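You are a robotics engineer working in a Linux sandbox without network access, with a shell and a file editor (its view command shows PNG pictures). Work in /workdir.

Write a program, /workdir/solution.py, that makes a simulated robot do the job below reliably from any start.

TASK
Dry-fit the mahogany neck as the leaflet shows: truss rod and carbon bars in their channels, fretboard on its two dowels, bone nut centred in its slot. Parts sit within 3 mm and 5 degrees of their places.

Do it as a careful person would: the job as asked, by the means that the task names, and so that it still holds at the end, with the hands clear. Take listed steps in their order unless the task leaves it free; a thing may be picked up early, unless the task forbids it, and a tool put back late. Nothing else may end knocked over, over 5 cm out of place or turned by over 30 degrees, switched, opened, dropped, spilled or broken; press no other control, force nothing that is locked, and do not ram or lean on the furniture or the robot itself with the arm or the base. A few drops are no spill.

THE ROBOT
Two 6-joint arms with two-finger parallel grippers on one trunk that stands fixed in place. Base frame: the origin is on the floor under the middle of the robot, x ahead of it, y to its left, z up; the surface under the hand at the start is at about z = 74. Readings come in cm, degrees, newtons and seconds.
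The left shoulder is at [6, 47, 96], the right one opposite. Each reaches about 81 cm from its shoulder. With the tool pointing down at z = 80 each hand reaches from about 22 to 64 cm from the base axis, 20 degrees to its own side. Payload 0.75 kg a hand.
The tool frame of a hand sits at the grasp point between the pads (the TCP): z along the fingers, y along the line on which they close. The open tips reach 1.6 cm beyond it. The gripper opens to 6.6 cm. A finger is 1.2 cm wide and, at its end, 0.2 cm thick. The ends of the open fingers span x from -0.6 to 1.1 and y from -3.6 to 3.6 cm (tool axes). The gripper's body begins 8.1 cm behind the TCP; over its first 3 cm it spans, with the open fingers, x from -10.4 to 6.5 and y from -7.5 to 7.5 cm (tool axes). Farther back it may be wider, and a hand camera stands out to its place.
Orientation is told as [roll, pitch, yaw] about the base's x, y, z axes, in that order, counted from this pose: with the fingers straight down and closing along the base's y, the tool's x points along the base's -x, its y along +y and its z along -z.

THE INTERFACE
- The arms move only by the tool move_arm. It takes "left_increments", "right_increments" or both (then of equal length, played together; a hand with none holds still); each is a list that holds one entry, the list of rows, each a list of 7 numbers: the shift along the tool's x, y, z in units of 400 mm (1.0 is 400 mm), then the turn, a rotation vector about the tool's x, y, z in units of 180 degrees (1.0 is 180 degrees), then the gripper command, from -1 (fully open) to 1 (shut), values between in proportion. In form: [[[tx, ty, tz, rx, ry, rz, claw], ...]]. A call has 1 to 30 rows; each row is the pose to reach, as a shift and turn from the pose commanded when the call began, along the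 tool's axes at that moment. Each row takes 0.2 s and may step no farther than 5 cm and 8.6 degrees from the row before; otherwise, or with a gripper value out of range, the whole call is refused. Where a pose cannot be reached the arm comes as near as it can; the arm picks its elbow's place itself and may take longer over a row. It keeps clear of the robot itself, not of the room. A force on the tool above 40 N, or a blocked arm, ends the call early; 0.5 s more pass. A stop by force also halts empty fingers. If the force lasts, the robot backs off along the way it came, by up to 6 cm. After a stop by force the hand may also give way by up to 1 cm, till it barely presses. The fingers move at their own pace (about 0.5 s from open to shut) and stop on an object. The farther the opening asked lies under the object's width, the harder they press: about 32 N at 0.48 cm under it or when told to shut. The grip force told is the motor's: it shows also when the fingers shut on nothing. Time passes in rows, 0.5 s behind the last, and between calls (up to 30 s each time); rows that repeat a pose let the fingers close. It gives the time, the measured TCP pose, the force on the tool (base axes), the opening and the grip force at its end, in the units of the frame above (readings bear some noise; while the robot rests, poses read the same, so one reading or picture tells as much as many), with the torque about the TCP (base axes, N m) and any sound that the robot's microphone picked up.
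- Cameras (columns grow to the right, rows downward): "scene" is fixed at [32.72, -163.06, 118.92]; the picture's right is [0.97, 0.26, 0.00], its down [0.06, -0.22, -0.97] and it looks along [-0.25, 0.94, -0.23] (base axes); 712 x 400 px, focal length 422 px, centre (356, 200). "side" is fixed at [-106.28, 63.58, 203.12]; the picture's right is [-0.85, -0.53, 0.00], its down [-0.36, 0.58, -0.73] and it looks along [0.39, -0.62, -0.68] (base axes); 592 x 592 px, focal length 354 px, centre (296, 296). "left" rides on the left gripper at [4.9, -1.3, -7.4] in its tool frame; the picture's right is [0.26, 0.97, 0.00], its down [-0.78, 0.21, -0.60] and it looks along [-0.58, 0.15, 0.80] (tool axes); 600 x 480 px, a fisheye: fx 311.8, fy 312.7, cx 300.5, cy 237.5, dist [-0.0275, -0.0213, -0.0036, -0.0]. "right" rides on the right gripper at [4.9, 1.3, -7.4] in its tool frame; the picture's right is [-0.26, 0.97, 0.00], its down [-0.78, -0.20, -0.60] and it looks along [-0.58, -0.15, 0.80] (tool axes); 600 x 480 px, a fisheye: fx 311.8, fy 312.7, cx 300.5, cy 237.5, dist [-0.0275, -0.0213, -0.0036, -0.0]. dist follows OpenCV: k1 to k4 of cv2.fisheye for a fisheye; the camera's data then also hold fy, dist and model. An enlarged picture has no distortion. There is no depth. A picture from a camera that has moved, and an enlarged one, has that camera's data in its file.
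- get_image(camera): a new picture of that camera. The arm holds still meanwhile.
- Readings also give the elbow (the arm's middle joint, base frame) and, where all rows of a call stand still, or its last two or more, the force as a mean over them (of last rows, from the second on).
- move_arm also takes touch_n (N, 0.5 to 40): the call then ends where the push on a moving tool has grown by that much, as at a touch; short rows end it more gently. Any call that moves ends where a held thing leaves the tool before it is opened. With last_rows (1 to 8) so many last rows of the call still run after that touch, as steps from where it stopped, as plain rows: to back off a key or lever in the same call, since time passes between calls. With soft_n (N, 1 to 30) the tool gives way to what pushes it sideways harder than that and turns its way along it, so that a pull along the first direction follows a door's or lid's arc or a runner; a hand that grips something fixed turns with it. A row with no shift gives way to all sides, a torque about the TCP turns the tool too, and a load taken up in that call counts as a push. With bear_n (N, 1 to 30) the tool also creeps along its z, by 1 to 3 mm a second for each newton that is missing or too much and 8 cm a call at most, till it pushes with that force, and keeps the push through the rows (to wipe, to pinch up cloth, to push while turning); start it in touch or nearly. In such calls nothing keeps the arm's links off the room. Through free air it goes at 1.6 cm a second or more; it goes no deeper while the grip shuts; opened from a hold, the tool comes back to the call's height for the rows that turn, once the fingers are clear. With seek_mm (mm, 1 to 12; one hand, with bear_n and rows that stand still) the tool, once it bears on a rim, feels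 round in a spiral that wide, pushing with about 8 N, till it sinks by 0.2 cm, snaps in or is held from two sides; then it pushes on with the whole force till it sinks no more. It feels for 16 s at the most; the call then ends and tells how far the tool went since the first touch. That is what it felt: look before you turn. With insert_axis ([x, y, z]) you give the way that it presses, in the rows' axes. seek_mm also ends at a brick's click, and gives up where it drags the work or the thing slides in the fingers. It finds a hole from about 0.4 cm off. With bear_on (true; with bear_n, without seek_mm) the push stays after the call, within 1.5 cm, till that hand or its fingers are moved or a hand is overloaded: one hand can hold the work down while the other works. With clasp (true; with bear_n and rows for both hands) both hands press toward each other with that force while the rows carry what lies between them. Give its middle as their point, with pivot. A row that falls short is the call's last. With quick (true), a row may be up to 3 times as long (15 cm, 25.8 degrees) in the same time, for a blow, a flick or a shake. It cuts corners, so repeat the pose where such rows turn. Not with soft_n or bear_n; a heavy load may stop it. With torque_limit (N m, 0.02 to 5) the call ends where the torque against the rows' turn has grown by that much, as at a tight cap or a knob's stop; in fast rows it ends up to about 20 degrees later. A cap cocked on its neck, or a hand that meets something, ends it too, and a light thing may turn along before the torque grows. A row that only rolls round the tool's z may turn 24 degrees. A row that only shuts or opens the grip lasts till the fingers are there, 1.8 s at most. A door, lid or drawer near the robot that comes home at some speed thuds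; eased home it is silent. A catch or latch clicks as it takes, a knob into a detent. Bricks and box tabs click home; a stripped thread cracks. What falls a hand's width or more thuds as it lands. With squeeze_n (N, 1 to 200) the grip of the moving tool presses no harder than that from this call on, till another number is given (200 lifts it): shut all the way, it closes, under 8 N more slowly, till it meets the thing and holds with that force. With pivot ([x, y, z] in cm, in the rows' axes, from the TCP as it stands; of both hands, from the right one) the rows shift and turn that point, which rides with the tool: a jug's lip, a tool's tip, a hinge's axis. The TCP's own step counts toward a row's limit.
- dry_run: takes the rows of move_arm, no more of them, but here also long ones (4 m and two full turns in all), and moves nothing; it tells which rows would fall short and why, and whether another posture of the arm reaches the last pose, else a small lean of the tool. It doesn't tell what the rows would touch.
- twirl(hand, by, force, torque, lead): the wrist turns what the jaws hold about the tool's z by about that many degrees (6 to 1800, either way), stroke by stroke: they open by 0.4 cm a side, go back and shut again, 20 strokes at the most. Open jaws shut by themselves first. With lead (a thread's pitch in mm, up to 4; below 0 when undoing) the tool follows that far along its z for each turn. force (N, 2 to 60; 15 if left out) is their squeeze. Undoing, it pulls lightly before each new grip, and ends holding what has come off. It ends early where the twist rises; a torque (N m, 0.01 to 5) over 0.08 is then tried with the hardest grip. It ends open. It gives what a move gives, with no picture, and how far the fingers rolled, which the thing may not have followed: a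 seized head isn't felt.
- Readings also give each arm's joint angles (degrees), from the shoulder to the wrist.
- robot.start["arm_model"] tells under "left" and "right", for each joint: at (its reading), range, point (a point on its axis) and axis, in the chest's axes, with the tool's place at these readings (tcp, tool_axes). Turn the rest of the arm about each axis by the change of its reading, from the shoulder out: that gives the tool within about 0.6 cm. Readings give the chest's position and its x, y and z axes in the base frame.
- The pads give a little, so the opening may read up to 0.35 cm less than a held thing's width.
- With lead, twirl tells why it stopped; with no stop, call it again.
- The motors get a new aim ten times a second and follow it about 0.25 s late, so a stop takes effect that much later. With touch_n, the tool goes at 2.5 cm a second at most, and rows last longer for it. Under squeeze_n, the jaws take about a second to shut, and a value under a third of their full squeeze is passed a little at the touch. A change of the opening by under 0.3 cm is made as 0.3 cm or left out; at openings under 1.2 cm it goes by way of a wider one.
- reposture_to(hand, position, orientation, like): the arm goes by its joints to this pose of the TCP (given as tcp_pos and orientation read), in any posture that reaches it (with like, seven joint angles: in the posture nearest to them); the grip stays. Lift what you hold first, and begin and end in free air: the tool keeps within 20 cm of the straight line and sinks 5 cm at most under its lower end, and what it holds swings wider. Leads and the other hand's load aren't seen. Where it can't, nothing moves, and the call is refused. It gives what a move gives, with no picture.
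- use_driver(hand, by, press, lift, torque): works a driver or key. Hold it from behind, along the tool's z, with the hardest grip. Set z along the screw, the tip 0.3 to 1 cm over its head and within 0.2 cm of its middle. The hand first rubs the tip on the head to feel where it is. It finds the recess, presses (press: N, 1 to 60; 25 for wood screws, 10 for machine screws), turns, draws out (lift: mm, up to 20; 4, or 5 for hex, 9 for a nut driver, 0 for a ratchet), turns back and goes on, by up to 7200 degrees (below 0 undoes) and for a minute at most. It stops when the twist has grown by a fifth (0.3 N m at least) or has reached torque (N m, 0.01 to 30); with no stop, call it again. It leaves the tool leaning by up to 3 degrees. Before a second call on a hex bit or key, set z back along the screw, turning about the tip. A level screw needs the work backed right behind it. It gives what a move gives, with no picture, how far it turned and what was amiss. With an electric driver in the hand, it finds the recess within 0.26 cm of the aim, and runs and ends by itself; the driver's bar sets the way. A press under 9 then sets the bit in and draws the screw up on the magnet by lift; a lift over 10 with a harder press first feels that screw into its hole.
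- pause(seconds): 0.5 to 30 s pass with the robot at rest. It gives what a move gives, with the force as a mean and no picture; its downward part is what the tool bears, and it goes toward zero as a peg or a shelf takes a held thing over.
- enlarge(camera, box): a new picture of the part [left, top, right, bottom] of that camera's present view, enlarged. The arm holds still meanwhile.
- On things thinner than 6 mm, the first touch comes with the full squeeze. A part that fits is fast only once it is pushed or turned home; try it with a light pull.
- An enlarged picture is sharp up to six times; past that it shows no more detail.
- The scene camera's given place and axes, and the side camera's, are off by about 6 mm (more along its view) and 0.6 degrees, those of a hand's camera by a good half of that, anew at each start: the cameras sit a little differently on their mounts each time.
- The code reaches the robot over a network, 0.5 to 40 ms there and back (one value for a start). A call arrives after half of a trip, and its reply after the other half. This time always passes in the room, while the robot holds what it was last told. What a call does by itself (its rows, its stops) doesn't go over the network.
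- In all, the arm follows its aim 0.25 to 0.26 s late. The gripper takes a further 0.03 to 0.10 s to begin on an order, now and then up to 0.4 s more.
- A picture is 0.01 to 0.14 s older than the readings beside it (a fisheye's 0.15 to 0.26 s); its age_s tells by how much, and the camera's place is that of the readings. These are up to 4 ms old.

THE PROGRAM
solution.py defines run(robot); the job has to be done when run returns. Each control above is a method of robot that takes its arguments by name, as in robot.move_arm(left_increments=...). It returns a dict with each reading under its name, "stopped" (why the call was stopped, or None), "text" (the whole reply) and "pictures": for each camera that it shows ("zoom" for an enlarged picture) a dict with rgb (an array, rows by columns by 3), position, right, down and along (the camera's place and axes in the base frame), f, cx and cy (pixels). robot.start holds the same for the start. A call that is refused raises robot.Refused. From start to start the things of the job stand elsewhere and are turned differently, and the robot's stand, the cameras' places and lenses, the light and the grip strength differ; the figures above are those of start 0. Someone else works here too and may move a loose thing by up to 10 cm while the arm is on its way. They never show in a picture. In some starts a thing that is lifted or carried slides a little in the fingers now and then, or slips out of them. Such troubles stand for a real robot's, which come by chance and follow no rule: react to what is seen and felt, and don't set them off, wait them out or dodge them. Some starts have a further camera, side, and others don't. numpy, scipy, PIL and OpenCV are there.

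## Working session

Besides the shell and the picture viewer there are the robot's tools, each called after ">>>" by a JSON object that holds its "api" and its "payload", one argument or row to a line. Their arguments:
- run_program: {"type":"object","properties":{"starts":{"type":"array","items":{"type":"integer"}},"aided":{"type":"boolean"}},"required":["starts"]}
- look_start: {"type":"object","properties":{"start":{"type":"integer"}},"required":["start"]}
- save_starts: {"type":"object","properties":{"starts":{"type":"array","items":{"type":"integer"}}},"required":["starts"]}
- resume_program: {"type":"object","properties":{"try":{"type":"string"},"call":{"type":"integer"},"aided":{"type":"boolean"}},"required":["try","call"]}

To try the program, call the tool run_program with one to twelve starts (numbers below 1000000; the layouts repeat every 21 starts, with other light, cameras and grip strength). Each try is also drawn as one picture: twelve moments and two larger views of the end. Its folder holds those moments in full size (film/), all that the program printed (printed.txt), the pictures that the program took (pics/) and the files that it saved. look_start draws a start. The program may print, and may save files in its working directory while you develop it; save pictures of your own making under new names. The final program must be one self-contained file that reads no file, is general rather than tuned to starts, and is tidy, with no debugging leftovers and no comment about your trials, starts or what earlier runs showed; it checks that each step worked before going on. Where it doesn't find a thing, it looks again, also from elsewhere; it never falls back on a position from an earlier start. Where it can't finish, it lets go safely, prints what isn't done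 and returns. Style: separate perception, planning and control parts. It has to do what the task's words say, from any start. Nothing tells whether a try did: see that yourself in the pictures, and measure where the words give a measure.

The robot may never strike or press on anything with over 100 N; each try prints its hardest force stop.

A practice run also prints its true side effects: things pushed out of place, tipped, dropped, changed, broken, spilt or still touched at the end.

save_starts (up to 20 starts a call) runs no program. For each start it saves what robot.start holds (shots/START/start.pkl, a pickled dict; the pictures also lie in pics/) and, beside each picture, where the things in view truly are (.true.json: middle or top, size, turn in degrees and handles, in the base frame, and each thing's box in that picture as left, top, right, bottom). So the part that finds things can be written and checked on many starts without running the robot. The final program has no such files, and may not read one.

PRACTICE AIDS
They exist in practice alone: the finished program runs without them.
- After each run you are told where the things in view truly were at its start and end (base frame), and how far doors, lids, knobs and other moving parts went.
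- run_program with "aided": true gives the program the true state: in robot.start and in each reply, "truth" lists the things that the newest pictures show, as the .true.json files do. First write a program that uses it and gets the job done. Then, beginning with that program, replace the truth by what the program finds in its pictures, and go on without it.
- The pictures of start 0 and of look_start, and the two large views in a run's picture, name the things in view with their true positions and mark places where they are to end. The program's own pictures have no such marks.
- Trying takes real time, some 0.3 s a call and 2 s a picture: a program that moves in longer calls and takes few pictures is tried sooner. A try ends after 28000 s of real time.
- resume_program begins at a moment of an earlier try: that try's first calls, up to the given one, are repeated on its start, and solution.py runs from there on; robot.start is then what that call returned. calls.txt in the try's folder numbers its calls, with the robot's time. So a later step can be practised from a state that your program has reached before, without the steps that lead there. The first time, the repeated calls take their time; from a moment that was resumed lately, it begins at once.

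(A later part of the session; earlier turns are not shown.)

```bash
cd /workdir; cat /tmp/dall.txt 2>/dev/null | head -60; echo ---; cat /tmp/d1.txt /tmp/d2.txt | head -60; wc -l src/*; ls exp runs | tail -50
```

```text
---
42 L0 tru 0.1 car 0.0 car 0.1 dow 0.1 dow 0.1 fre 0.1 nut 0.1 | bc -0.1,0.1 rs 0.0,-0.0 bs -0.0,-0.0 n+d+d+ 50s
43 L1 tru 0.1 car 0.1 car 0.1 dow 0.2 dow 0.1 fre 0.1 nut 0.1 | bc -0.1,0.1 rs -0.0,-0.1 bs 0.0,0.0 n+d+d+ 79s
44 L2 tru 0.1 car 0.1 car 0.1 dow 0.1 dow 0.1 fre 0.1 nut 0.1 | bc -0.1,0.1 rs 0.0,-0.0 bs 0.0,-0.0 n+d+d+ 71s
45 L3 tru 0.1 car 0.0 car 0.1 dow 0.1 dow 0.1 fre 0.1 nut 0.1 | bc -0.0,0.1 rs -0.0,0.0 bs -0.0,0.1 n+d+d+ 42s
46 L4 tru 0.1 car 0.1 car 0.1 dow 0.1 dow 0.2 fre 0.1 nut 0.2 | bc -0.1,0.1 rs -0.0,0.0 bs -0.0,0.0 n+d+d+ 56s
47 L5 tru 0.0 car 0.0 car NONE dow 0.1 dow 0.1 fre 0.1 nut 0.1 | bc -0.1,0.1 rs 0.0,-0.0 bs -0.0,-0.0 n+d+d+ 56s
53 L11 tru 0.1 car 0.0 car 0.1 dow 0.1 dow 0.1 fre 0.1 nut 0.1 | bc -0.1,0.0 rs 0.1,0.1 bs -0.0,0.1 n+d+d+ 50s
54 L12 tru 0.1 car NONE car NONE dow 0.1 dow NONE fre 0.1 nut 0.1 | bc -0.1,0.1 rs -0.1,0.0 bs 0.0,0.1 n+d+d-d-d- 78s
55 L13 tru 0.1 car 0.0 car 0.0 dow 0.1 dow 0.1 fre 0.1 nut 0.1 | bc -0.1,0.1 rs -0.0,0.0 bs 0.0,0.0 n+d+d+ 71s
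56 L14 tru 0.1 car 0.1 car NONE dow 0.1 dow 0.1 fre 0.1 nut 0.1 | bc -0.0,0.1 rs -0.0,-0.0 bs -0.0,0.1 n+d+d+ 42s
57 L15 tru 0.1 car 0.0 car 0.1 dow 0.1 dow 0.1 fre 0.1 nut 0.0 | bc -0.1,0.1 rs 0.1,-0.0 bs -0.0,0.1 n+d+d+ 55s
58 L16 tru 0.1 car 0.1 car NONE dow 0.1 dow 0.1 fre 0.1 nut 0.2 | bc -0.1,0.1 rs -0.1,0.1 bs -0.0,0.1 n+d+d+ 55s
    22 src/00_head.py
   184 src/10_geometry.py
   265 src/20_models.py
   145 src/25_parts.py
   359 src/30_perception.py
   126 src/40_calibration.py
   269 src/50_planning.py
   189 src/60_control.py
   306 src/70_workshop.py
   325 src/80_job.py
  2190 total
020_start34
020_start5
021_start13
021_start3
022_start10
022_start13
022_start3
023_start10
023_start13
023_start3
024_start10
024_start13
024_start3
025_start3
026_start3
027_start10
027_start13
027_start3
028_start10
028_start13
029_start0
029_start5
030_start10
030_start3
031_start10
031_start3
032_start10
032_start12
032_start13
033_start42
033_start43
033_start44
033_start45
033_start46
033_start47
033_start48
033_start49
033_start50
033_start51
033_start52
033_start53
034_start54
034_start55
034_start56
034_start57
034_start58
034_start59
034_start60
034_start61
034_start62
```

```bash
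cd /workdir; cat src/50_planning.py
```

```text
# ======================================================================================================
# Planning: postures, clearances, routes, viewpoints and grasps
# ======================================================================================================
FINGER_POINTS = np.vstack([FINGER[0].wires(0.3), FINGER[1].wires(1.2)])
PALM_POINTS = np.vstack([solid.wires(2.0) for solid in (*PALM, LENS_HOUSING)])


def strain(q):
    """How awkward postures are: about 0 if easy, infinite if out of range or near a singularity."""
    q = q / DEG
    margins = np.stack([100 - abs(q[..., 0]), 68.2 - q[..., 1], q[..., 1] + 40, q[..., 2] - 24, 155 - q[..., 2],
                        120 - abs(q[..., 3]), q[..., 4] - 16, 118 - q[..., 4], 165 - abs(q[..., 5])], axis=-1)
    return np.where(margins.min(axis=-1) > 0, np.exp(-np.maximum(margins, 0) / 6).sum(axis=-1), np.inf)


def gripper_solids(tool, opening):
    return [solid.at(tool) for solid in (*finger_solids(opening), *PALM, LENS_HOUSING)]


def finger_points(opening):
    return np.vstack([carry(place, FINGER_POINTS) for place in finger_places(opening)])


def arm_balls(linkage, q):
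    """Balls that enclose an arm: centres in the base frame, and radii."""
    tool, joints, _ = linkage.chain(q)
    links = [joints[..., a, :] * (1 - t) + joints[..., a + 1, :] * t for a in (1, 2) for t in (0.25, 0.5, 0.75, 1)]
    hand = carry(tool, [(0, 0, -15), (0, 4.5, -9.5), (0, -4.5, -9.5), (-7.5, 0, -12), (4, 0, -9), (0, 0, -3)])
    return np.concatenate([np.stack(links, axis=-2), hand], axis=-2), np.r_[[4.5] * 8, 5, 4.5, 4.5, 4, 3.5, 5.5]


def arm_gap(hand, q, other, other_q):
    (mine, radii), (theirs, _) = arm_balls(hand.linkage, q), arm_balls(other.linkage, other_q)
    return (norm(mine[..., None, :] - theirs) - radii[:, None] - radii).min(axis=(-1, -2))


def home_posture(hand):
    return hand.linkage.inverse(pose((26, 0.85 * hand.linkage.shoulder[1], 100), turn(np.pi, Y)))


def joint_steps(start, end):
    count = int(np.ceil(np.max(abs(end - start) / (np.array([3, 3, 4, 6, 6, 7]) * DEG)))) + 1
    return np.linspace(start, end, count + 1)[1:]


def plan_route(hand, goal, solids, other):
    """Joint readings that lead up, across and down to a tool pose, as low as is safe; None if there are none."""
    start, joints = hand.tool, hand.calibration.joints
    body = np.vstack([finger_points(hand.opening)[::3], PALM_POINTS])
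    if hand.held:
        body = np.vstack([body, carry(hand.held.hold, hand.held.shape.wires[::3])])
    slight = norm(twist_between(start, goal, origin(start))[3:]) < 50 * DEG
    for height in (0, 5.5, 7, 9, 12, 16):
        top, over = (shifted(end, Z * max(0, height - carry(end, body)[:, 2].min())) for end in (start, goal))
        if slight:
            across = joints(between(top, over, 3, 6 * DEG))
        else:
            across = joint_steps(joints(top), joints(over))
        if not np.isfinite(strain(across)).all():
            across = joint_steps(joints(top), joints(over))
        if clearance(carry(hand.calibration.tool(across), body), [BENCH, *solids]) < 1.8:
            continue
        path = np.vstack([joints(between(start, top, 1.2, DEG)), across, joints(between(over, goal, 1.2, DEG))])
        gaps = arm_gap(hand, path, other, other.q)
        if np.isfinite(strain(path[len(path) // 2:])).all() and gaps.min() > min(3.0, gaps[0] - 0.5):
            return path
    return None


def sight_information(camera, shape, place, screens):
    """What a sharp picture of this camera would tell about a shape's pose, leaving aside its apparent size."""
    eye, edges = origin(camera), placed(shape.edges[shape.edges["spacing"] > 0.03 * min(shape.size.max(), 20)], place)
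    facing = dot(edges["faces"], (edges["point"] - eye)[:, None]) < 0
    edges = edges[(facing[:, 0] != facing[:, 1]) & (unit(edges["point"] - eye) @ camera[:3, 2] > 0.75)]
    for solid in screens:
        edges = edges[~solid.hides(eye, edges["point"], -0.05)]
    sight = edges["point"] - eye
    across = np.cross(unit(sight), edges["tangent"])
    slopes = np.column_stack([across, np.cross(edges["point"] - origin(place), across), np.sign(dot(across, edges["inward"]))])
    slopes /= np.hypot(0.08, 0.004 * norm(sight))[:, None]
    full = slopes.T @ slopes
    return full[:6, :6] - np.outer(full[6, :6], full[6, :6]) / (full[6, 6] + shape.fuzz ** -2)


def viewpoints(hand, spot, solids, other, other_postures):
    """Safe tool poses that show a spot clear of the fingers: (eye, tool pose, effort) for each eye."""
    sights = np.array([turn(around * DEG, Z) @ turn(-up * DEG, Y) @ X
                       for up in (28, 40, 54, 70, 84) for around in range(0, 360, 24 if up < 60 else 60)])
    eyes = np.vstack([spot + distance * sights for distance in (20, 27, 36, 47)])
    ahead = unit(spot - eyes)
    level = unit(np.cross(ahead, Z))
    upright = np.stack([np.cross(level, ahead), level, ahead], axis=-1)
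    rotations = upright[:, None] @ turn(np.arange(8) * np.pi / 4, Z) @ turn(14 * DEG, Y)
    tools = pose(eyes[:, None] - rotations @ origin(hand.mount), rotations)
    q = hand.calibration.joints(tools, rounds=0)
    effort = 2 * strain(q) + 0.15 * norm(q - hand.q) + 0.3 * abs(q[..., 3])
    landmarks = carry(inverse(tools), [(0, y, NECK_TOP) for y in (-31, -26, -18, -8, 2, 10, 15, 22, 29)])
    shown = unit(landmarks - origin(hand.mount)) @ hand.mount[:3, 2] > 0.72
    for finger in finger_solids(FULL_OPENING):
        shown &= ~finger.hides(origin(hand.mount), landmarks, 0.2)
    effort += 0.25 * (~shown).sum(axis=-1)
    for other_q in other_postures:
        effort[arm_gap(hand, q, other, other_q) < 6] = np.inf
    body, found = np.vstack([finger_points(FULL_OPENING)[::12], PALM_POINTS[::3]]), []
    for eye, choices, efforts in zip(eyes, tools, effort):
        tool = choices[efforts.argmin()]
        points = carry(tool, body)
        if efforts.min() < 5 and points[:, 2].min() > 9 and clearance(points, solids) > 2.9:
            found.append((eye, tool, efforts.min()))
    return found


def best_viewpoints(observer, worker, shape, place, marks, slack, solids):
    """Two rankings of tool poses, whose best together best make up for what the worker's camera cannot tell.

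    The observer turns to the first of the marks, and all of them are to be found within their slack.
    """
    marks = carry(place, marks)
    screens = [solid for solid in solids if solid.distance(marks).min() < 10] + gripper_solids(worker.tool, worker.opening)
    known = 0.5 * sight_information(worker.tool @ worker.mount, shape, place, screens) + np.diag(spread(0.3, 4) ** -2)
    options = viewpoints(observer, marks[0], solids, worker, [worker.q])
    if not options:
        return []
    eyes, tools, efforts = map(np.array, zip(*options))
    gains = np.array([sight_information(tool @ observer.mount, shape, place, screens) for tool in tools])
    slopes = point_slopes(marks - origin(place)) / np.ravel(slack)[:, None]
    errors = np.einsum("ij,abji->ab", slopes.T @ slopes, np.linalg.inv(known + gains + gains[:, None]))
    efforts += norm(eyes - marks[0]) / 15
    costs = 4 * np.log(errors) + efforts + efforts[:, None] + 1.5 * dot(*np.broadcast_arrays(
        unit(eyes - marks[0]), unit(eyes - marks[0])[:, None])) ** 2
    pair = sorted(np.unravel_index(costs.argmin(), costs.shape), key=lambda i: -norm(origin(tools[i] - observer.tool)))
    return [tools[np.argsort(costs[partner])[:5]] for partner in pair]


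def open_width(width):
    return min(FULL_OPENING, width + 1.0)


def roomy_width(tool, width, solids):
    """An opening that keeps the fingers as far from a part as from what is around it."""
    wider = (min(FULL_OPENING, width + 2 * gap) for gap in (1.4, 1.1, 0.8))
    return next((opening for opening in wider if clearance(carry(tool, finger_points(opening)), solids) > (opening - width) / 3),
                open_width(width))


def way_out(tool):
    """The steepest way up along which the pads keep their distance from what lies between them."""
    return unit(Z - tool[2, 1] * tool[:3, 1])


def finger_room(tool, width, solids):
    """The fingers' least distance from the solids between gripping and letting go."""
    return clearance(carry(tool, np.vstack([finger_points(width), finger_points(open_width(width))])), [BENCH, *solids])


def crowding(tool, width, solids, least):
    """A cost for gripping or letting go at a pose; infinite if the hand has no room there."""
    room, above = finger_room(tool, width, solids), shifted(tool, 2.4 * way_out(tool))
    if room < least or finger_room(above, width, solids) < 0.7 or clearance(carry(tool, PALM_POINTS), [BENCH, *solids]) < 1:
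        return np.inf
    return 0.1 / (max(room, 0) + 0.1)


@dataclass
class Transfer:
    """A way to bring a part elsewhere: the hand, the grasp, and the part's equivalent poses that go with it."""
    cost: float = np.inf
    hand: object = None
    grasp: np.ndarray = None
    start: np.ndarray = None
    goal: np.ndarray = None


def plan_transfer(hands, kind, start, goal, solids, seat, limit=25.0):
    """The cheapest grasp that both takes a part from its start and sinks it far enough into its goal."""
    best, raised = Transfer(limit), max(seat - 0.1, 0.05) * Z
    for hand in hands:
        ends = []
        for place, lift in ((start, 0 * Z), (goal, raised)):
            places = place @ kind.symmetries
            tools = shifted(places @ kind.grasps["tool"][:, None], lift)
            costs = np.full(tools.shape[:2], np.inf)
            steep = tools[..., 2, 2] < -0.52
            costs[steep] = strain(hand.calibration.joints(tools[steep], rounds=1)) + (1 + tools[steep][:, 2, 2])
            ends.append((places, tools, costs))
        bounds = kind.grasps["cost"] + ends[0][2].min(axis=1) + ends[1][2].min(axis=1)
        for index in np.argsort(bounds)[:250]:
            if bounds[index] >= best.cost:
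                break
            grasp, chosen = kind.grasps[index], []
            total = grasp["cost"]
            for (places, tools, costs), least in zip(ends, (0.06, 0.02)):
                cheapest = np.inf, None
                for variant in np.argsort(costs[index]):
                    if total + costs[index, variant] < best.cost and costs[index, variant] < cheapest[0]:
                        cost = costs[index, variant] + crowding(tools[index, variant], grasp["width"], solids, least)
                        cheapest = min(cheapest, (cost, places[variant]), key=lambda entry: entry[0])
                total += cheapest[0]
                chosen.append(cheapest[1])
            if total < best.cost:
                best = Transfer(total, hand, grasp, *chosen)
    return best if best.hand else Transfer()


def release_height(tool, width, solids, most):
    """How far above its pose at the goal the tool has to stop, so that the fingers touch nothing."""
    heights = np.arange(0, most + 0.3, 0.03)
    return next((height for height in heights if finger_room(shifted(tool, height * Z), width, solids) > 0.03), np.inf)


def plan_press(hands, spot, solids):
    """The hand and tool pose that best put the shut fingertips on a spot."""
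    leans = [turn(heading * DEG, Z) @ POINTING_DOWN @ turn(pitch * DEG, Y)
             for heading in range(0, 360, 30) for pitch in signed(15, 30, 42, 52)]
    corners = TIP - np.outer(np.sign(np.round(np.array(leans)[:, 2, 0], 3)), X) * np.ptp(TIP_X) / 2
    tools = pose(spot - dot(np.array(leans), corners[:, None]), np.array(leans))
    costs = np.array([strain(hand.calibration.joints(tools, rounds=1)) for hand in hands]) + 8 * (1 + tools[:, 2, 2])
    costs[:, [clearance(carry(tool, PALM_POINTS), solids) < 1 for tool in tools]] = np.inf
    if costs.min() == np.inf:
        raise Trouble("no hand can press there")
    hand, tool = np.unravel_index(costs.argmin(), costs.shape)
    return hands[hand], tools[tool]


def resting_places(part, rod_rest, solids):
    """Free places near the robot where a part can be put down, the likeliest first."""
    shape, places = part.shape, []
    if not part.kind.long:
        spots = sorted(itertools.product(range(-20, -7, 3), range(-28, 29, 4)), key=lambda spot: abs(spot[1] - 12))
        places = [pose((*spot, shape.size[2] / 2), turn(yaw * DEG, Z)) for spot in spots for yaw in (90, 45, 135)]
    elif rod_rest is not None:
        rotation = UPRIGHT if rod_rest[1, 1] > 0 else HALF_TURN
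        height = ROD_REST.size[2] + shape.size[2] / 2
        places = [rod_rest @ pose((x, y, height), rotation) for y in signed(4) for x in signed(2.5)]
    least = 0.1 if part.kind.long else 2.5
    return (place for place in places if clearance(carry(shifted(place, 0.15 * Z), shape.wires), solids) > least)


def easiest_pose(hand, place, solids):
    """Of the held part's equivalent poses at a place, the one that suits the hand best; None if none does."""
    part = hand.held
    places = place @ part.kind.symmetries
    tools = places @ inverse(part.hold)
    costs = strain(hand.calibration.joints(tools)) + [crowding(tool, part.width, solids, -0.3) for tool in tools]
    return places[costs.argmin()] if np.isfinite(costs.min()) else None


def wiggle(across, depth, radius=0.3):
    """Shifts that rock a part down in a way that dies out: to and fro across a groove, or else in circles."""
    shares = np.arange(1, 25) / 24
    sway = (turn(6 * np.pi * shares, Z) @ X) * (across if any(across) else 1)
    return radius * sway * np.minimum(1, np.minimum(6 * shares, 3 * (1 - shares)))[:, None] - np.outer(shares, depth * Z)


def feeling(across, attempt):
    """Where to offer a long part beside its seat, and the shifts that then take it in: down, with a wiggle or with a rub."""
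    down = np.outer(np.arange(1, 5) * 0.1, -Z)
    if not any(across):
        return 0 * Z, np.vstack([down[:3], down[2] + wiggle(across, 0.35, 0.3 + 0.06 * (attempt % 3))])
    if attempt % 3 == 0:
        return 0 * Z, np.outer(np.arange(1, 8) * 0.1, -Z)
    across, shares = np.array(across, float), np.arange(1, 13) / 12
    over = down[-1] + np.outer(shares, 0.8 * across - 0.3 * Z)
    return -0.15 * across, np.vstack([down, over, over[-1] - np.outer(shares[2::3], 0.55 * across + 0.1 * Z)])


def scatter(across, attempt):
    """Where to offer a small part beside its seat: at first right on it, then a little off in ever new directions."""
    return 0.07 * min(1, attempt / 2) * (turn(2.4 * attempt, Z) @ Y) * (across if any(across) else 1)
```

```bash
cd /workdir; cat src/60_control.py src/70_workshop.py
```

```text
# ======================================================================================================
# Control: moves a hand in spite of its soft, sticky joints, and takes its pictures
# ======================================================================================================
class Hand:
    """One arm with its gripper and camera. Each joint has some play from friction, and a stiffness in N cm."""
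    PLAY = np.array([0.22, 0.75, 0.4, 0.2, 0.12, 0.25]) * DEG
    STIFFNESS = np.array([10, 28, 23, 3, 11, 2]) * 1000.0

    def __init__(self, robot, side):
        start = robot.start
        self.robot, self.side = robot, side
        self.linkage = Linkage(start["arm_model"][side], np.array(start["chest position"]))
        self.calibration = Calibration(self.linkage, np.eye(4))
        self.read(start)
        self.command = self.linkage.forward(self.q)
        self.claw = -1.0
        self.bias = np.array([0, -0.55, 0.2, 0, -0.2, 0]) * DEG
        self.held, self.busy, self.partner, self.adrift = None, False, None, False
        self.told_mount = inverse(self.command) @ View(start["pictures"][side]).reported
        self.mount = self.told_mount

    def read(self, reply):
        """Takes the joint angles from a reply, refined by its finer reading of the pose."""
        side = self.side
        q = np.array(reply[f"{side}_joint angles"])[JOINTS] * DEG * self.linkage.signs
        turned = Rotation.from_euler("xyz", reply[f"{side}_orientation"], degrees=True).as_matrix()
        told, tool = pose(reply[f"{side}_tcp_pos"], turned @ np.diag([-1.0, 1, -1])), self.linkage.forward(q)
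        weights = 1 / spread(0.008, 0.04)
        slopes = np.vstack([self.linkage.jacobian(q) * weights[:, None], np.eye(6) * weights[-1]])
        misses = np.r_[twist_between(tool, told, origin(tool)) * weights, np.zeros(6)]
        self.q = q + np.linalg.lstsq(slopes, misses, rcond=None)[0]
        self.opening, self.squeeze = reply[f"{side}_grip_width"], reply[f"{side}_grasp_force"]

    @property
    def tool(self):
        return self.calibration.tool(self.q)

    def send(self, commands, claws=None, **limit):
        """Plays commanded poses (base frame), with rows put in where a step would be too long.

        A stop is a setback, unless a limit on the force is given.
        """
        rows, last = [], self.command
        for command, claw in zip(commands, [self.claw] * len(commands) if claws is None else claws):
            rows += [(step, claw) for step in between(last, command, 4.5, 8 * DEG)]
            last = command
        for first in range(0, len(rows), 30):
            poses, grips = zip(*rows[first:first + 30])
            steps = inverse(self.command) @ np.array(poses)
            table = np.column_stack([origin(steps) / 40, rotvec(steps[:, :3, :3]) / np.pi, grips])
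            reply = self.robot.move_arm(**{f"{self.side}_increments": [table.tolist()]}, **limit)
            self.command, self.claw = poses[-1], grips[-1]
            self.read(reply)
            self.partner.read(reply)
            halt = reply["stopped"] or next((key for key in reply if "out of reach" in key), None)
            if halt:
                self.note("halt", self, reply)
                self.command, self.adrift = self.linkage.forward(self.q), True
                if limit:
                    return
                raise Trouble(f"the {self.side} arm stopped: {halt}")

    def follow(self, path, free=True):
        """Moves through joint readings, leading each joint by its sag and its friction."""
        commands, last, heading = [], self.q, np.zeros(6)
        for q in path:
            heading = np.clip(heading + (q - last) / (0.15 * DEG), -1, 1)
            commands.append(q + self.bias + heading * self.PLAY)
            last = q
        self.send(self.linkage.forward(np.array(commands)))
        if free and self.adrift:
            self.command, self.adrift = self.linkage.forward(commands[-1] + self.q - path[-1]), False
        elif free:
            self.bias += np.clip(path[-1] - self.q, -DEG, DEG) * 0.7

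    def glide(self, goal, step=1.5, pivot=None, free=True):
        """Moves the tool in a straight line."""
        self.follow(self.calibration.joints(between(self.tool, goal, step, 4 * DEG, pivot)), free)

    def rise(self, height, up=Z):
        """Draws the tool back in a straight line, slowly at first, as far as the arm can follow."""
        steps = np.minimum(np.cumsum(np.minimum(0.15 * 2.0 ** np.arange(16), 1.5)), height)
        path = self.calibration.joints(shifted(self.tool, np.outer(np.unique(steps), up)))
        self.follow(path, free=False)

    def nudge(self, shifts, **limit):
        """Plays plain shifts from the present command; unlike turns, they leave the wrist's joints at rest."""
        self.send(shifted(self.command, np.array(shifts) @ self.calibration.mounting()[:3, :3]), **limit)

    def slide(self, shift):
        """Nudges the tool on till it has truly moved by a small shift."""
        goal, way = origin(self.tool) + shift, unit(shift)
        for _ in range(6):
            rest = (goal - origin(self.tool)) @ way
            if rest < 0.06:
                return
            self.nudge(np.outer((0.5, 1), min(rest, 0.25) * way))

    def push(self, depth, force):
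        """Goes straight down, by no more than the depth, till it pushes with the force."""
        self.nudge(np.outer(np.linspace(0, depth, 26)[1:], -Z), touch_n=force)

    def drag(self, spot, shift, force):
        """Puts a spot of the tool down from just above a thing, and draws it along under a straight push."""
        axes, linkage, local = self.calibration.mounting()[:3, :3], self.linkage, point(inverse(self.tool), spot)
        way, aim, start = unit(shift), self.command, self.q
        load = np.r_[-Z, np.cross((spot - origin(self.tool)) @ axes, -Z)]
        give = force * linkage.jacobian(self.q).T @ load / self.STIFFNESS
        lead = np.linalg.solve(linkage.jacobian(self.q), np.r_[way @ axes, 0, 0, 0]) * norm(shift)
        lead = np.clip(lead / (0.3 * DEG), -1, 1) * self.PLAY
        lead[1] -= self.PLAY[1]
        gone = 0.0
        self.send(linkage.forward(linkage.inverse(shifted(aim, -0.3 * Z)) + np.outer((0.3, 0.6, 1, 1), give)), touch_n=40)
        spot = point(self.tool, local)
        for _ in range(8):
            rest = norm(shift) - (point(self.tool, local) - spot) @ way
            self.note("sank", force, point(self.tool, local) - spot)
            if rest < 0.12:
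                break
            steps = gone + np.arange(1, 2 + min(rest, 1.0) // 0.2) * 0.2
            self.send(linkage.forward(linkage.inverse(shifted(aim, np.outer(steps, way @ axes) - 0.3 * Z)) + give + lead), touch_n=40)
            gone = steps[-1]

    def sink(self, spot, depth, across, most, gate=0.0):
        """Wiggles a spot of the tool down from free air by a depth, and returns how far it got.

        While it sticks, the push grows up to the most, but only once it has sunk past the gate. Soft joints would turn
        a plain shift into a slanting push, so each one is led by as much as it gives under a straight one.
        """
        axes, linkage = self.calibration.mounting()[:3, :3], self.linkage
        lever = (spot - origin(self.tool)) @ axes
        give = linkage.jacobian(self.q).T @ np.r_[-Z, np.cross(lever, -Z)] / self.STIFFNESS
        local, aim, force = point(inverse(self.tool), spot), self.command, 0.0
        self.nudge(np.outer(np.arange(1, 6) * 0.1, -Z))
        sunk = spot[2] - point(self.tool, local)[2]
        while sunk < depth - 0.1 and force <= (most if sunk > gate else 3):
            loaded = linkage.forward(linkage.inverse(shifted(aim, -sunk * Z)) + force * give)
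            self.send(shifted(loaded, wiggle(across, min(0.3, depth - sunk + 0.05)) @ axes), touch_n=40)
            before, sunk = sunk, spot[2] - point(self.tool, local)[2]
            self.note("sank", force, point(self.tool, local) - spot)
            force += (sunk < before + 0.06) * (3 + 0.3 * force)
        self.send([shifted(aim, -sunk * Z)] * 2)
        return sunk

    def settle(self, marks, targets, slack, up=Z, tries=36, first=1):
        """Lands again and again in the same way, correcting its aim ever less, till points of the tool meet their targets."""
        back = self.calibration.mounting()[:3, :3].T
        aside = back.T @ np.cross(Z, unit(origin(self.command) - self.linkage.shoulder))
        path = np.array([rise * up - off * aside for rise, off in
                         ((1.2, 0.1), (2.4, 0.6), (2.4, 0.6), (1.6, 0.3), (0.8, 0), (0.4, 0), (0.2, 0), (0, 0))])
        for attempt in range(tries):
            tool = self.tool
            misses = (targets - carry(tool, marks)) / slack
            self.note("land", attempt, misses * slack)
            if attempt >= first and abs(misses).max() < 1 + 0.07 * attempt:
                return
            slopes = point_slopes(carry(tool, marks) - origin(tool)) / np.ravel(slack)[:, None]
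            damping = np.diag(spread(1.0, 0.25) ** -2)
            twist = np.linalg.solve(slopes.T @ slopes + damping, slopes.T @ misses.ravel())
            twist *= 1 if attempt < 2 or abs(misses * slack).max() > 0.7 else max(0.3, 1 / attempt)
            aim = twisted(self.command, (twist.reshape(2, 3) @ back.T).ravel(), origin(self.command))
            self.send(shifted(aim, path @ back.T))
        raise Trouble(f"the {self.side} hand does not come to its place")

    def note(self, *what):
        pass

    def rest(self):
        self.send([self.command] * 2)

    def grip(self, opening):
        claw = float(np.clip(1 - 2 * opening / FULL_OPENING, -1, 1))
        if claw != self.claw:
            self.send([self.command] * 4, [claw] * 4)

    def picture(self, box=None):
        """A view, placed by the calibration; with a box, an enlarged one."""
        reply = self.robot.enlarge(camera=self.side, box=box) if box else self.robot.get_image(camera=self.side)
        view = View(reply["pictures"]["zoom" if box else self.side])
        view.q = self.q = self.linkage.inverse(view.reported @ inverse(self.told_mount))
        view.fingers = [solid.at(inverse(self.mount)) for solid in finger_solids(self.opening)]
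        view.place = self.calibration.tool(view.q) @ self.mount
        return view

    def zoom(self, wide, spot, radius):
        """Enlarges the part of the wide view that shows so many cm around a spot."""
        half = float(np.clip(radius * wide.focal / norm(spot - wide.eye), 50, 150))
        centre = np.clip(wide.pixels(spot), half, (wide.width - half, wide.height - half))
        return self.picture([*map(float, centre - half), *map(float, centre + half)])
# ======================================================================================================
# The workshop: both hands, what is known of the bench, and how that knowledge is got
# ======================================================================================================
class Workshop:
    """The two hands and what is known of the things on the bench."""
    SURVEY = (((0, 24), (0, 0)), ((-17, 27), (-11, 6)), ((-16, 8), (-12, -4)), ((-13, 18), (10, 0)),
              ((-10, -4), (0, -3)), ((9, 4), (-2, -4)), ((10, 26), (0, 8)), ((10, 16), (-14, 0)))

    def __init__(self, robot):
        self.hands = [Hand(robot, "right"), Hand(robot, "left")]
        self.hands[0].partner, self.hands[1].partner = self.hands[::-1]
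        self.parts = [Part(kind) for kind in KINDS for _ in kind.goals]
        self.leaflet = leaflet_solid(np.array([(15, -35, 0), (15, 35, 0)]))
        self.stands = {}
        self.surveys = 0

    def solids(self, *without):
        """All known bodies on the bench, but for the given parts or the neck."""
        things = [(NECK, pose())] * (NECK not in without) + list(self.stands.items())
        things += [(part.shape, part.place) for part in self.parts if part.place is not None and part not in without]
        deck = DECK.at(self.hands[0].calibration.mounting())
        return [self.leaflet, deck, *HARDWARE_TRAY, *(solid for shape, place in things for solid in shape.solids_at(place))]

    def screens(self, kind, part=None):
        """All that may hide a part. A long one that lies flush in its channel still shows its upper edges."""
        return self.solids(NECK, part) + [solid.grown(-0.13 * kind.long) for solid in NECK.solids]

    def park(self, hand):
        """Takes an empty hand up and back to its own side."""
        home, route = home_posture(hand), None
        if hand.calibration.tools and norm(hand.q - home) > 5 * DEG:
            hand.rise(max(0.1, 9 - origin(hand.tool)[2]))
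            route = plan_route(hand, hand.calibration.tool(home), self.solids(), hand.partner)
        hand.follow(joint_steps(hand.q, home) if route is None else route)
        hand.grip(FULL_OPENING)

    def go(self, hand, *goals):
        """Moves a hand to the first of the tool poses that it can get to; if need be, free hands make way first."""
        for idle in (None, *(free for free in (hand.partner, hand) if not free.busy)):
            if idle:
                self.park(idle)
            routes = (plan_route(hand, goal, self.solids(hand.held), hand.partner) for goal in goals)
            route = next((route for route in routes if route is not None), None)
            if route is not None:
                return hand.follow(route)
        self.note("noway", hand, goals)
        raise Trouble(f"there is no way for the {hand.side} hand")

    def look(self, hand, spots=()):
        """Takes a wide picture and enlargements of (spot, radius), and finds the hand's true pose from the neck.

        The last fit leaves out the jig's cross edges, since the neck has some play along it.
        """
        other = hand.partner
        arm = gripper_solids(other.tool, other.opening)
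        wide = hand.picture()
        wide.screens = arm
        views = [wide] + [hand.zoom(wide, np.array(spot, float), radius) for spot, radius in spots
                          if wide.shows(spot + np.array([0 * Z, X, -X, Y, -Y]) * radius / 3, 25).sum() > 1]
        for view in views:
            view.screens = [solid.grown(0.06) for solid in self.solids(NECK)] + arm
            view.fingers += [finger.at(inverse(view.place) @ other.tool) for finger in finger_solids(other.opening)]
        tool, doubt = hand.calibration.tool(wide.q), hand.calibration.doubt(wide.q)
        error = np.sqrt(np.trace(doubt[:3, :3]) + np.trace(doubt[3:, 3:]) * wide.eye[2] ** 2)
        fit = fit_shape(views, NECK, pose(), 4 * doubt, narrowing(0.3), origin(tool))
        if error > 0.45 or fit.quality < 0.6:
            guess = search_neck(wide, pose(), 2 + min(2 * error, 4), np.arange(-4, 4.1, 1), (-3, 0, 3), 0.15)
            second = fit_shape(views, NECK, guess, 4 * doubt + np.diag(spread(0.5, 1) ** 2), narrowing(0.5), origin(tool))
            fit = max(fit, second, key=lambda fit: fit.quality)
        self.note("look", hand, views, fit, error)
        correction = pose()
        if fit.quality > 0.55 and fit.count > 120:
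            fit = fit_shape(views, BARE_NECK, fit.place, spread(0.15, 0.3), narrowing(0.15), origin(tool))
            correction, doubt = inverse(fit.place), np.linalg.inv(fit.information / 12 + np.linalg.inv(doubt))
            hand.calibration.learn(wide.q, correction @ tool, np.linalg.inv(fit.information + np.diag(spread(3, 6) ** -2)))
        for view in views:
            view.place, view.doubt, view.screens = correction @ view.place, repivoted(doubt, -origin(tool)), arm
        return views

    def note(self, *what):
        pass

    def calibrate_camera(self, hand):
        """Finds the camera's true place on the hand from the fingertips in its picture."""
        wide = hand.picture()
        tips = [hand.zoom(wide, point(hand.tool, (0.3, y, 1.0)), 1.7) for y in (-3.3, 3.3)]
        for view in tips:
            view.place, view.fingers = pose(), []
        shape = Shape([], fingertip_edges(hand.opening), fuzz=0.001)
        for shift in sorted(itertools.product(signed(1), signed(1), signed(0.7, 1.4, 2.1)), key=norm):
            guess = shifted(inverse(hand.told_mount), np.multiply(shift, (0.45, 0.45, 1)))
            fit = fit_shape(tips, shape, guess, spread((0.4, 0.4, 0.8), 0.4), narrowing(0.6), 0 * Z)
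            if fit.support > 0.85:
                hand.mount = inverse(fit.place)
                self.note("mount", twist_between(hand.told_mount, hand.mount, origin(hand.mount)), shift, fit.support)
                return True
        return False

    def sight_neck(self, hand, guesses, shift, closely):
        """Starts the hand's calibration afresh from a search for the neck; returns the fit."""
        wide, fits = hand.picture(), []
        fitted = [solid.grown(0.1) for part in self.parts if part.goal is not None for solid in part.shape.solids_at(part.goal)]
        shape = Shape(NECK.solids + fitted, NECK.edges, fuzz=NECK.fuzz)
        for guess in guesses:
            guess = search_neck(wide, guess, shift, np.arange(-15, 15.1, 1.5), (-3, 0, 3), 0.3)
            guess = search_neck(wide, guess, 3, np.arange(-2, 2.1, 0.5), (-2, -1, 0, 1, 2), 0.15)
            fits.append(fit_shape([wide], shape, guess, spread(1.5, 3), narrowing(0.6), wide.eye))
            if fits[-1].quality > 0.75:
                break
        fit = max(fits, key=lambda fit: fit.support + fit.quality)
        if closely:
            spots = [point(fit.place, (0, y, NECK_TOP)) for y in ((13, 26) if self.end_of(hand) > 0 else (-29, -22))]
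            views = [wide] + [hand.zoom(wide, spot, 7) for spot in spots]
            fit = fit_shape(views, shape, fit.place, spread(1.5, 3), narrowing(0.6), wide.eye)
        self.note("first", hand, [wide], fit)
        if fit.support > 0.55 and fit.count > 100:
            neck = inverse(hand.calibration.mounting()) @ fit.place
            seen = inverse(fit.place) @ hand.calibration.tool(wide.q)
            level = pose((*origin(neck)[:2], 74), turn(np.arctan2(neck[1, 0], neck[0, 0]), Z))
            hand.calibration = Calibration(hand.linkage, inverse(level))
            hand.calibration.learn(wide.q, seen, np.diag(spread(0.2, 0.4) ** 2))
        return fit

    def find_neck(self, hand):
        """Ties the hand's camera to its fingertips, and the arm to the neck."""
        side = np.sign(hand.linkage.shoulder[1])
        for x, y, lean in ((40, 16, 14), (44, 24, 20), (36, 8, 6), (40, 32, 12), (46, 12, 22), (30, 20, 0)):
            hand.calibration = Calibration(hand.linkage, pose())
            tool = pose((x, side * y - 8, 98), turn(np.pi - lean * DEG, Y))
            hand.follow(joint_steps(hand.q, hand.linkage.inverse(tool)))
            hand.rest()
            if not self.calibrate_camera(hand):
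                continue
            self.sight_neck(hand, [pose((53, -10, 74), turn(heading, Z)) for heading in (0, np.pi)], 24, False)
            if not hand.calibration.tools:
                continue
            self.view_from(hand, self.landmark(hand), 28 * Z)
            fit = self.sight_neck(hand, [pose()], 12, True)
            if fit.quality > 0.65 and fit.cross_count > 25:
                return
        hand.calibration = Calibration(hand.linkage, pose())
        raise Trouble("the neck was not found")

    def knows_neck(self, hand):
        """Tells whether the neck is where the hand's calibration has it."""
        if not hand.calibration.tools:
            return False
        self.view_from(hand, self.landmark(hand), 28 * Z)
        wide = hand.picture()
        wide.screens = [solid.grown(0.06) for solid in self.solids(NECK)]
        fit = fit_shape([wide], NECK, pose(), spread(0.4, 0.6), narrowing(0.5), wide.eye)
        self.note("first", hand, [wide], fit)
        return fit.quality > 0.6 and norm(point(fit.place, self.landmark(hand)) - self.landmark(hand)) < 0.4

    def landmark(self, hand):
        return np.array([-2, 21 * self.end_of(hand) - 3, NECK_TOP])

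    def end_of(self, hand):
        """+1 for the hand at the neck's head, -1 for the one at its heel."""
        return np.sign(hand.linkage.shoulder[1] * hand.calibration.base[1, 1])

    def nearer_hand(self, spot):
        return min(self.hands, key=lambda hand: norm(point(hand.calibration.mounting(), hand.linkage.shoulder) - spot))

    def view_from(self, hand, spot, offset):
        """Brings the hand's camera near to a place beside a spot, and turns it to the spot."""
        other = hand.partner
        options = viewpoints(hand, spot, self.solids(), other, [other.q])
        options.sort(key=lambda option: option[2] + norm(option[0] - spot - offset) / 3)
        hand.grip(FULL_OPENING)
        self.go(hand, *(tool for _, tool, _ in options[:5]))
        hand.rest()

    def survey(self):
        """Pictures of the whole bench, each place from several sides, and from other sides at each call."""
        views, swing = [], turn(self.surveys * 100 * DEG, Z)
        self.surveys += 1
        for hand in self.hands:
            self.park(hand.partner)
            if not self.knows_neck(hand):
                self.find_neck(hand)
            mirror = (1, self.end_of(hand), 1)
            for place, offset in self.SURVEY:
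                spot = np.array([*place, 0.0]) * mirror
                self.view_from(hand, spot, swing @ (*offset, 27) * mirror)
                views += self.look(hand, [(spot + 6 * Y, 11), (spot - 6 * Y, 11)])
        return views

    def take_stock(self):
        """Finds the stands and every part that is not seated."""
        views = self.survey()
        loose = [part for part in self.parts if part.goal is None]
        for view in views:
            view.screens = NECK.solids[:3]
        chart = Chart(views)
        self.leaflet = chart.leaflet() or self.leaflet
        chart.erase(self.leaflet)
        for shape, yaws in ((BLOCK, np.arange(0, 90, 3)), (ROD_REST, np.arange(-90, 90, 2))):
            for score, place in chart.search(shape, yaws, [0], 4, [])[:1]:
                lift = place[2, 3] + shape.corners[:, 2].min()
                if score > 0.55 and lift < 0.35:
                    place = shifted(place, -lift * Z)
                    self.stands[shape] = fit_shape(near_views(views, shape, place), shape, place,
                                                   spread((0.5, 0.5, 0.01), (0.01, 0.01, 3)), narrowing(0.6)).place
        earlier = {part: part.place for part in loose}
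        for part in loose:
            part.place = None
        for kind in (BOARD_KIND, ROD_KIND, BAR_KIND, NUT_KIND, DOWEL_KIND):
            if kind is NUT_KIND:
                sticks = [carry(part.place, np.outer((-0.5, 0.5), part.shape.size * Y)) for part in self.parts
                          if part.kind in (ROD_KIND, BAR_KIND) and part.place is not None]
                for view in views:
                    view.screens = NECK.solids[:3]
                chart = Chart(views, sticks)
                chart.erase(self.leaflet)
            for part in (part for part in loose if part.kind is kind):
                part.place = self.identify(kind, chart, views, earlier[part])
                self.note("found", part)
                if kind is BOARD_KIND and BOARD_REST not in self.stands and part.place is not None:
                    self.stands[BOARD_REST] = pose(origin(part.place) * (1, 1, 0), levelled(part.place))

    def identify(self, kind, chart, views, earlier):
        """The pose of one more part of a kind, or None."""
        solids = self.solids() + [underpinned(part.shape.solids_at(part.place)[0]) for part in self.parts
                                  if kind is DOWEL_KIND and part.kind is BOARD_KIND and part.place is not None]
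        found = chart.search(kind.shape, kind.yaws, kind.tilts, 20 if kind.long else 40, solids)
        guesses = [place for score, place in found[:4 if kind.long else 10] if score > 0.15]
        guesses += [place @ pose(slide * Y) for place in guesses[:kind.long] for slide in (-1.2, -0.6, 0.6, 1.2)]
        if earlier is not None:
            guesses += [earlier, *(goal for goal in kind.goals if norm(origin(goal) - origin(earlier)) < 2.5)]
        candidates = []
        for guess in guesses:
            for view in views:
                view.screens = self.screens(kind)
            fit = fit_shape(near_views(views, kind.shape, guess), kind.shape, guess, kind.doubt, narrowing(0.4))
            others = self.solids(NECK)
            if clearance(origin(fit.place), others) > 0.1 and clearance(carry(fit.place, kind.shape.wires), others) > -0.25:
                candidates.append((fit.quality * min(1, fit.count / 30) + chart.score(kind.shape, fit.place), fit))
        for merit, fit in sorted(candidates, key=lambda entry: -entry[0])[:3]:
            self.note("candidate", kind, merit, fit)
            if not kind.long and merit > 0.5:
                fit = self.inspect(kind, fit.place)
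            if fit.quality > 0.6 and merit > (0.9 if kind.long else 0.5):
                return fit.place
        return None

    def inspect(self, kind, place):
        """Fits a small part to close pictures from two sides."""
        hand = self.nearer_hand(origin(place))
        self.park(hand.partner)
        views = []
        for offset in ((-14, 0, 20), (0, 16 * self.end_of(hand), 19)):
            self.view_from(hand, origin(place), np.array(offset))
            views += self.look(hand, [(origin(place), 4)])
        for view in views:
            view.screens = self.solids()
        fit = fit_shape(views, kind.shape, place, 2 * kind.doubt, narrowing(0.7))
        self.note("inspect", hand, views, fit, kind)
        return fit if fit.count > 30 else Fit(place, fit.information)

    def pictures_of(self, worker, part, marks, slack, to_grip):
        """Fresh views of a part, the other hand's from two sides and the worker's own.

        For a part that is to be gripped, they are placed by the worker's hand rather than by the neck.
        """
        kind, observer, looks = part.kind, worker.partner, []
        spots = [(spot, 3.5) for spot in carry(part.place, marks[:2 if kind.long else 1])]
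        observer.grip(FULL_OPENING)
        for tools in best_viewpoints(observer, worker, kind.shape, part.place, marks, slack, self.solids(part)):
            with suppress(Trouble):
                self.go(observer, *tools)
                observer.rest()
                looks += [(worker.q, view) for view in self.look(observer, spots)]
        views = self.look(worker, spots + [(point(worker.tool, TIP), 3.5)] * kind.long)
        for then, view in looks:
            if worker.held is part:
                view.place = worker.tool @ inverse(worker.calibration.tool(then)) @ view.place
            view.doubt = view.doubt + to_grip * views[0].doubt
        for view in views if to_grip else ():
            view.place, view.doubt = worker.calibration.tool(view.q) @ worker.mount, np.zeros((6, 6))
        views += [view for _, view in looks]
        for view in views:
            view.screens = view.screens + self.screens(kind, part)
        return views

    def measure(self, worker, part, marks, slack, doubt, pivot, others=(), to_grip=False):
        """Fits a part to fresh pictures: where it is thought to be, at the other poses, and where it may have slid to."""
        kind, held = part.kind, worker.held is part
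        views = self.pictures_of(worker, part, marks, slack, to_grip)
        if held:
            part.place = worker.tool @ part.hold
        fit = max((fit_shape(views, kind.shape, place, doubt, narrowing(0.5), pivot) for place in (part.place, *others)),
                  key=lambda fit: fit.merit)
        needed = fit.merit + 0.25 * abs(fit.merit) + 5
        for twist in kind.slips if held and fit.quality < 0.7 else ():
            slid = fit_shape(views, kind.shape, worker.tool @ twisted(part.hold, twist, TIP), doubt, narrowing(0.5), pivot)
            if slid.merit > max(needed, fit.merit):
                fit = slid
            if fit.quality > 0.85:
                break
        self.note("measure", worker, views, fit, part)
        if fit.quality < 0.5 or fit.count < 15:
            raise Trouble(f"the {kind.name} is not where it should be")
        part.place = fit.place
        if held:
            part.hold = inverse(worker.tool) @ part.place
```

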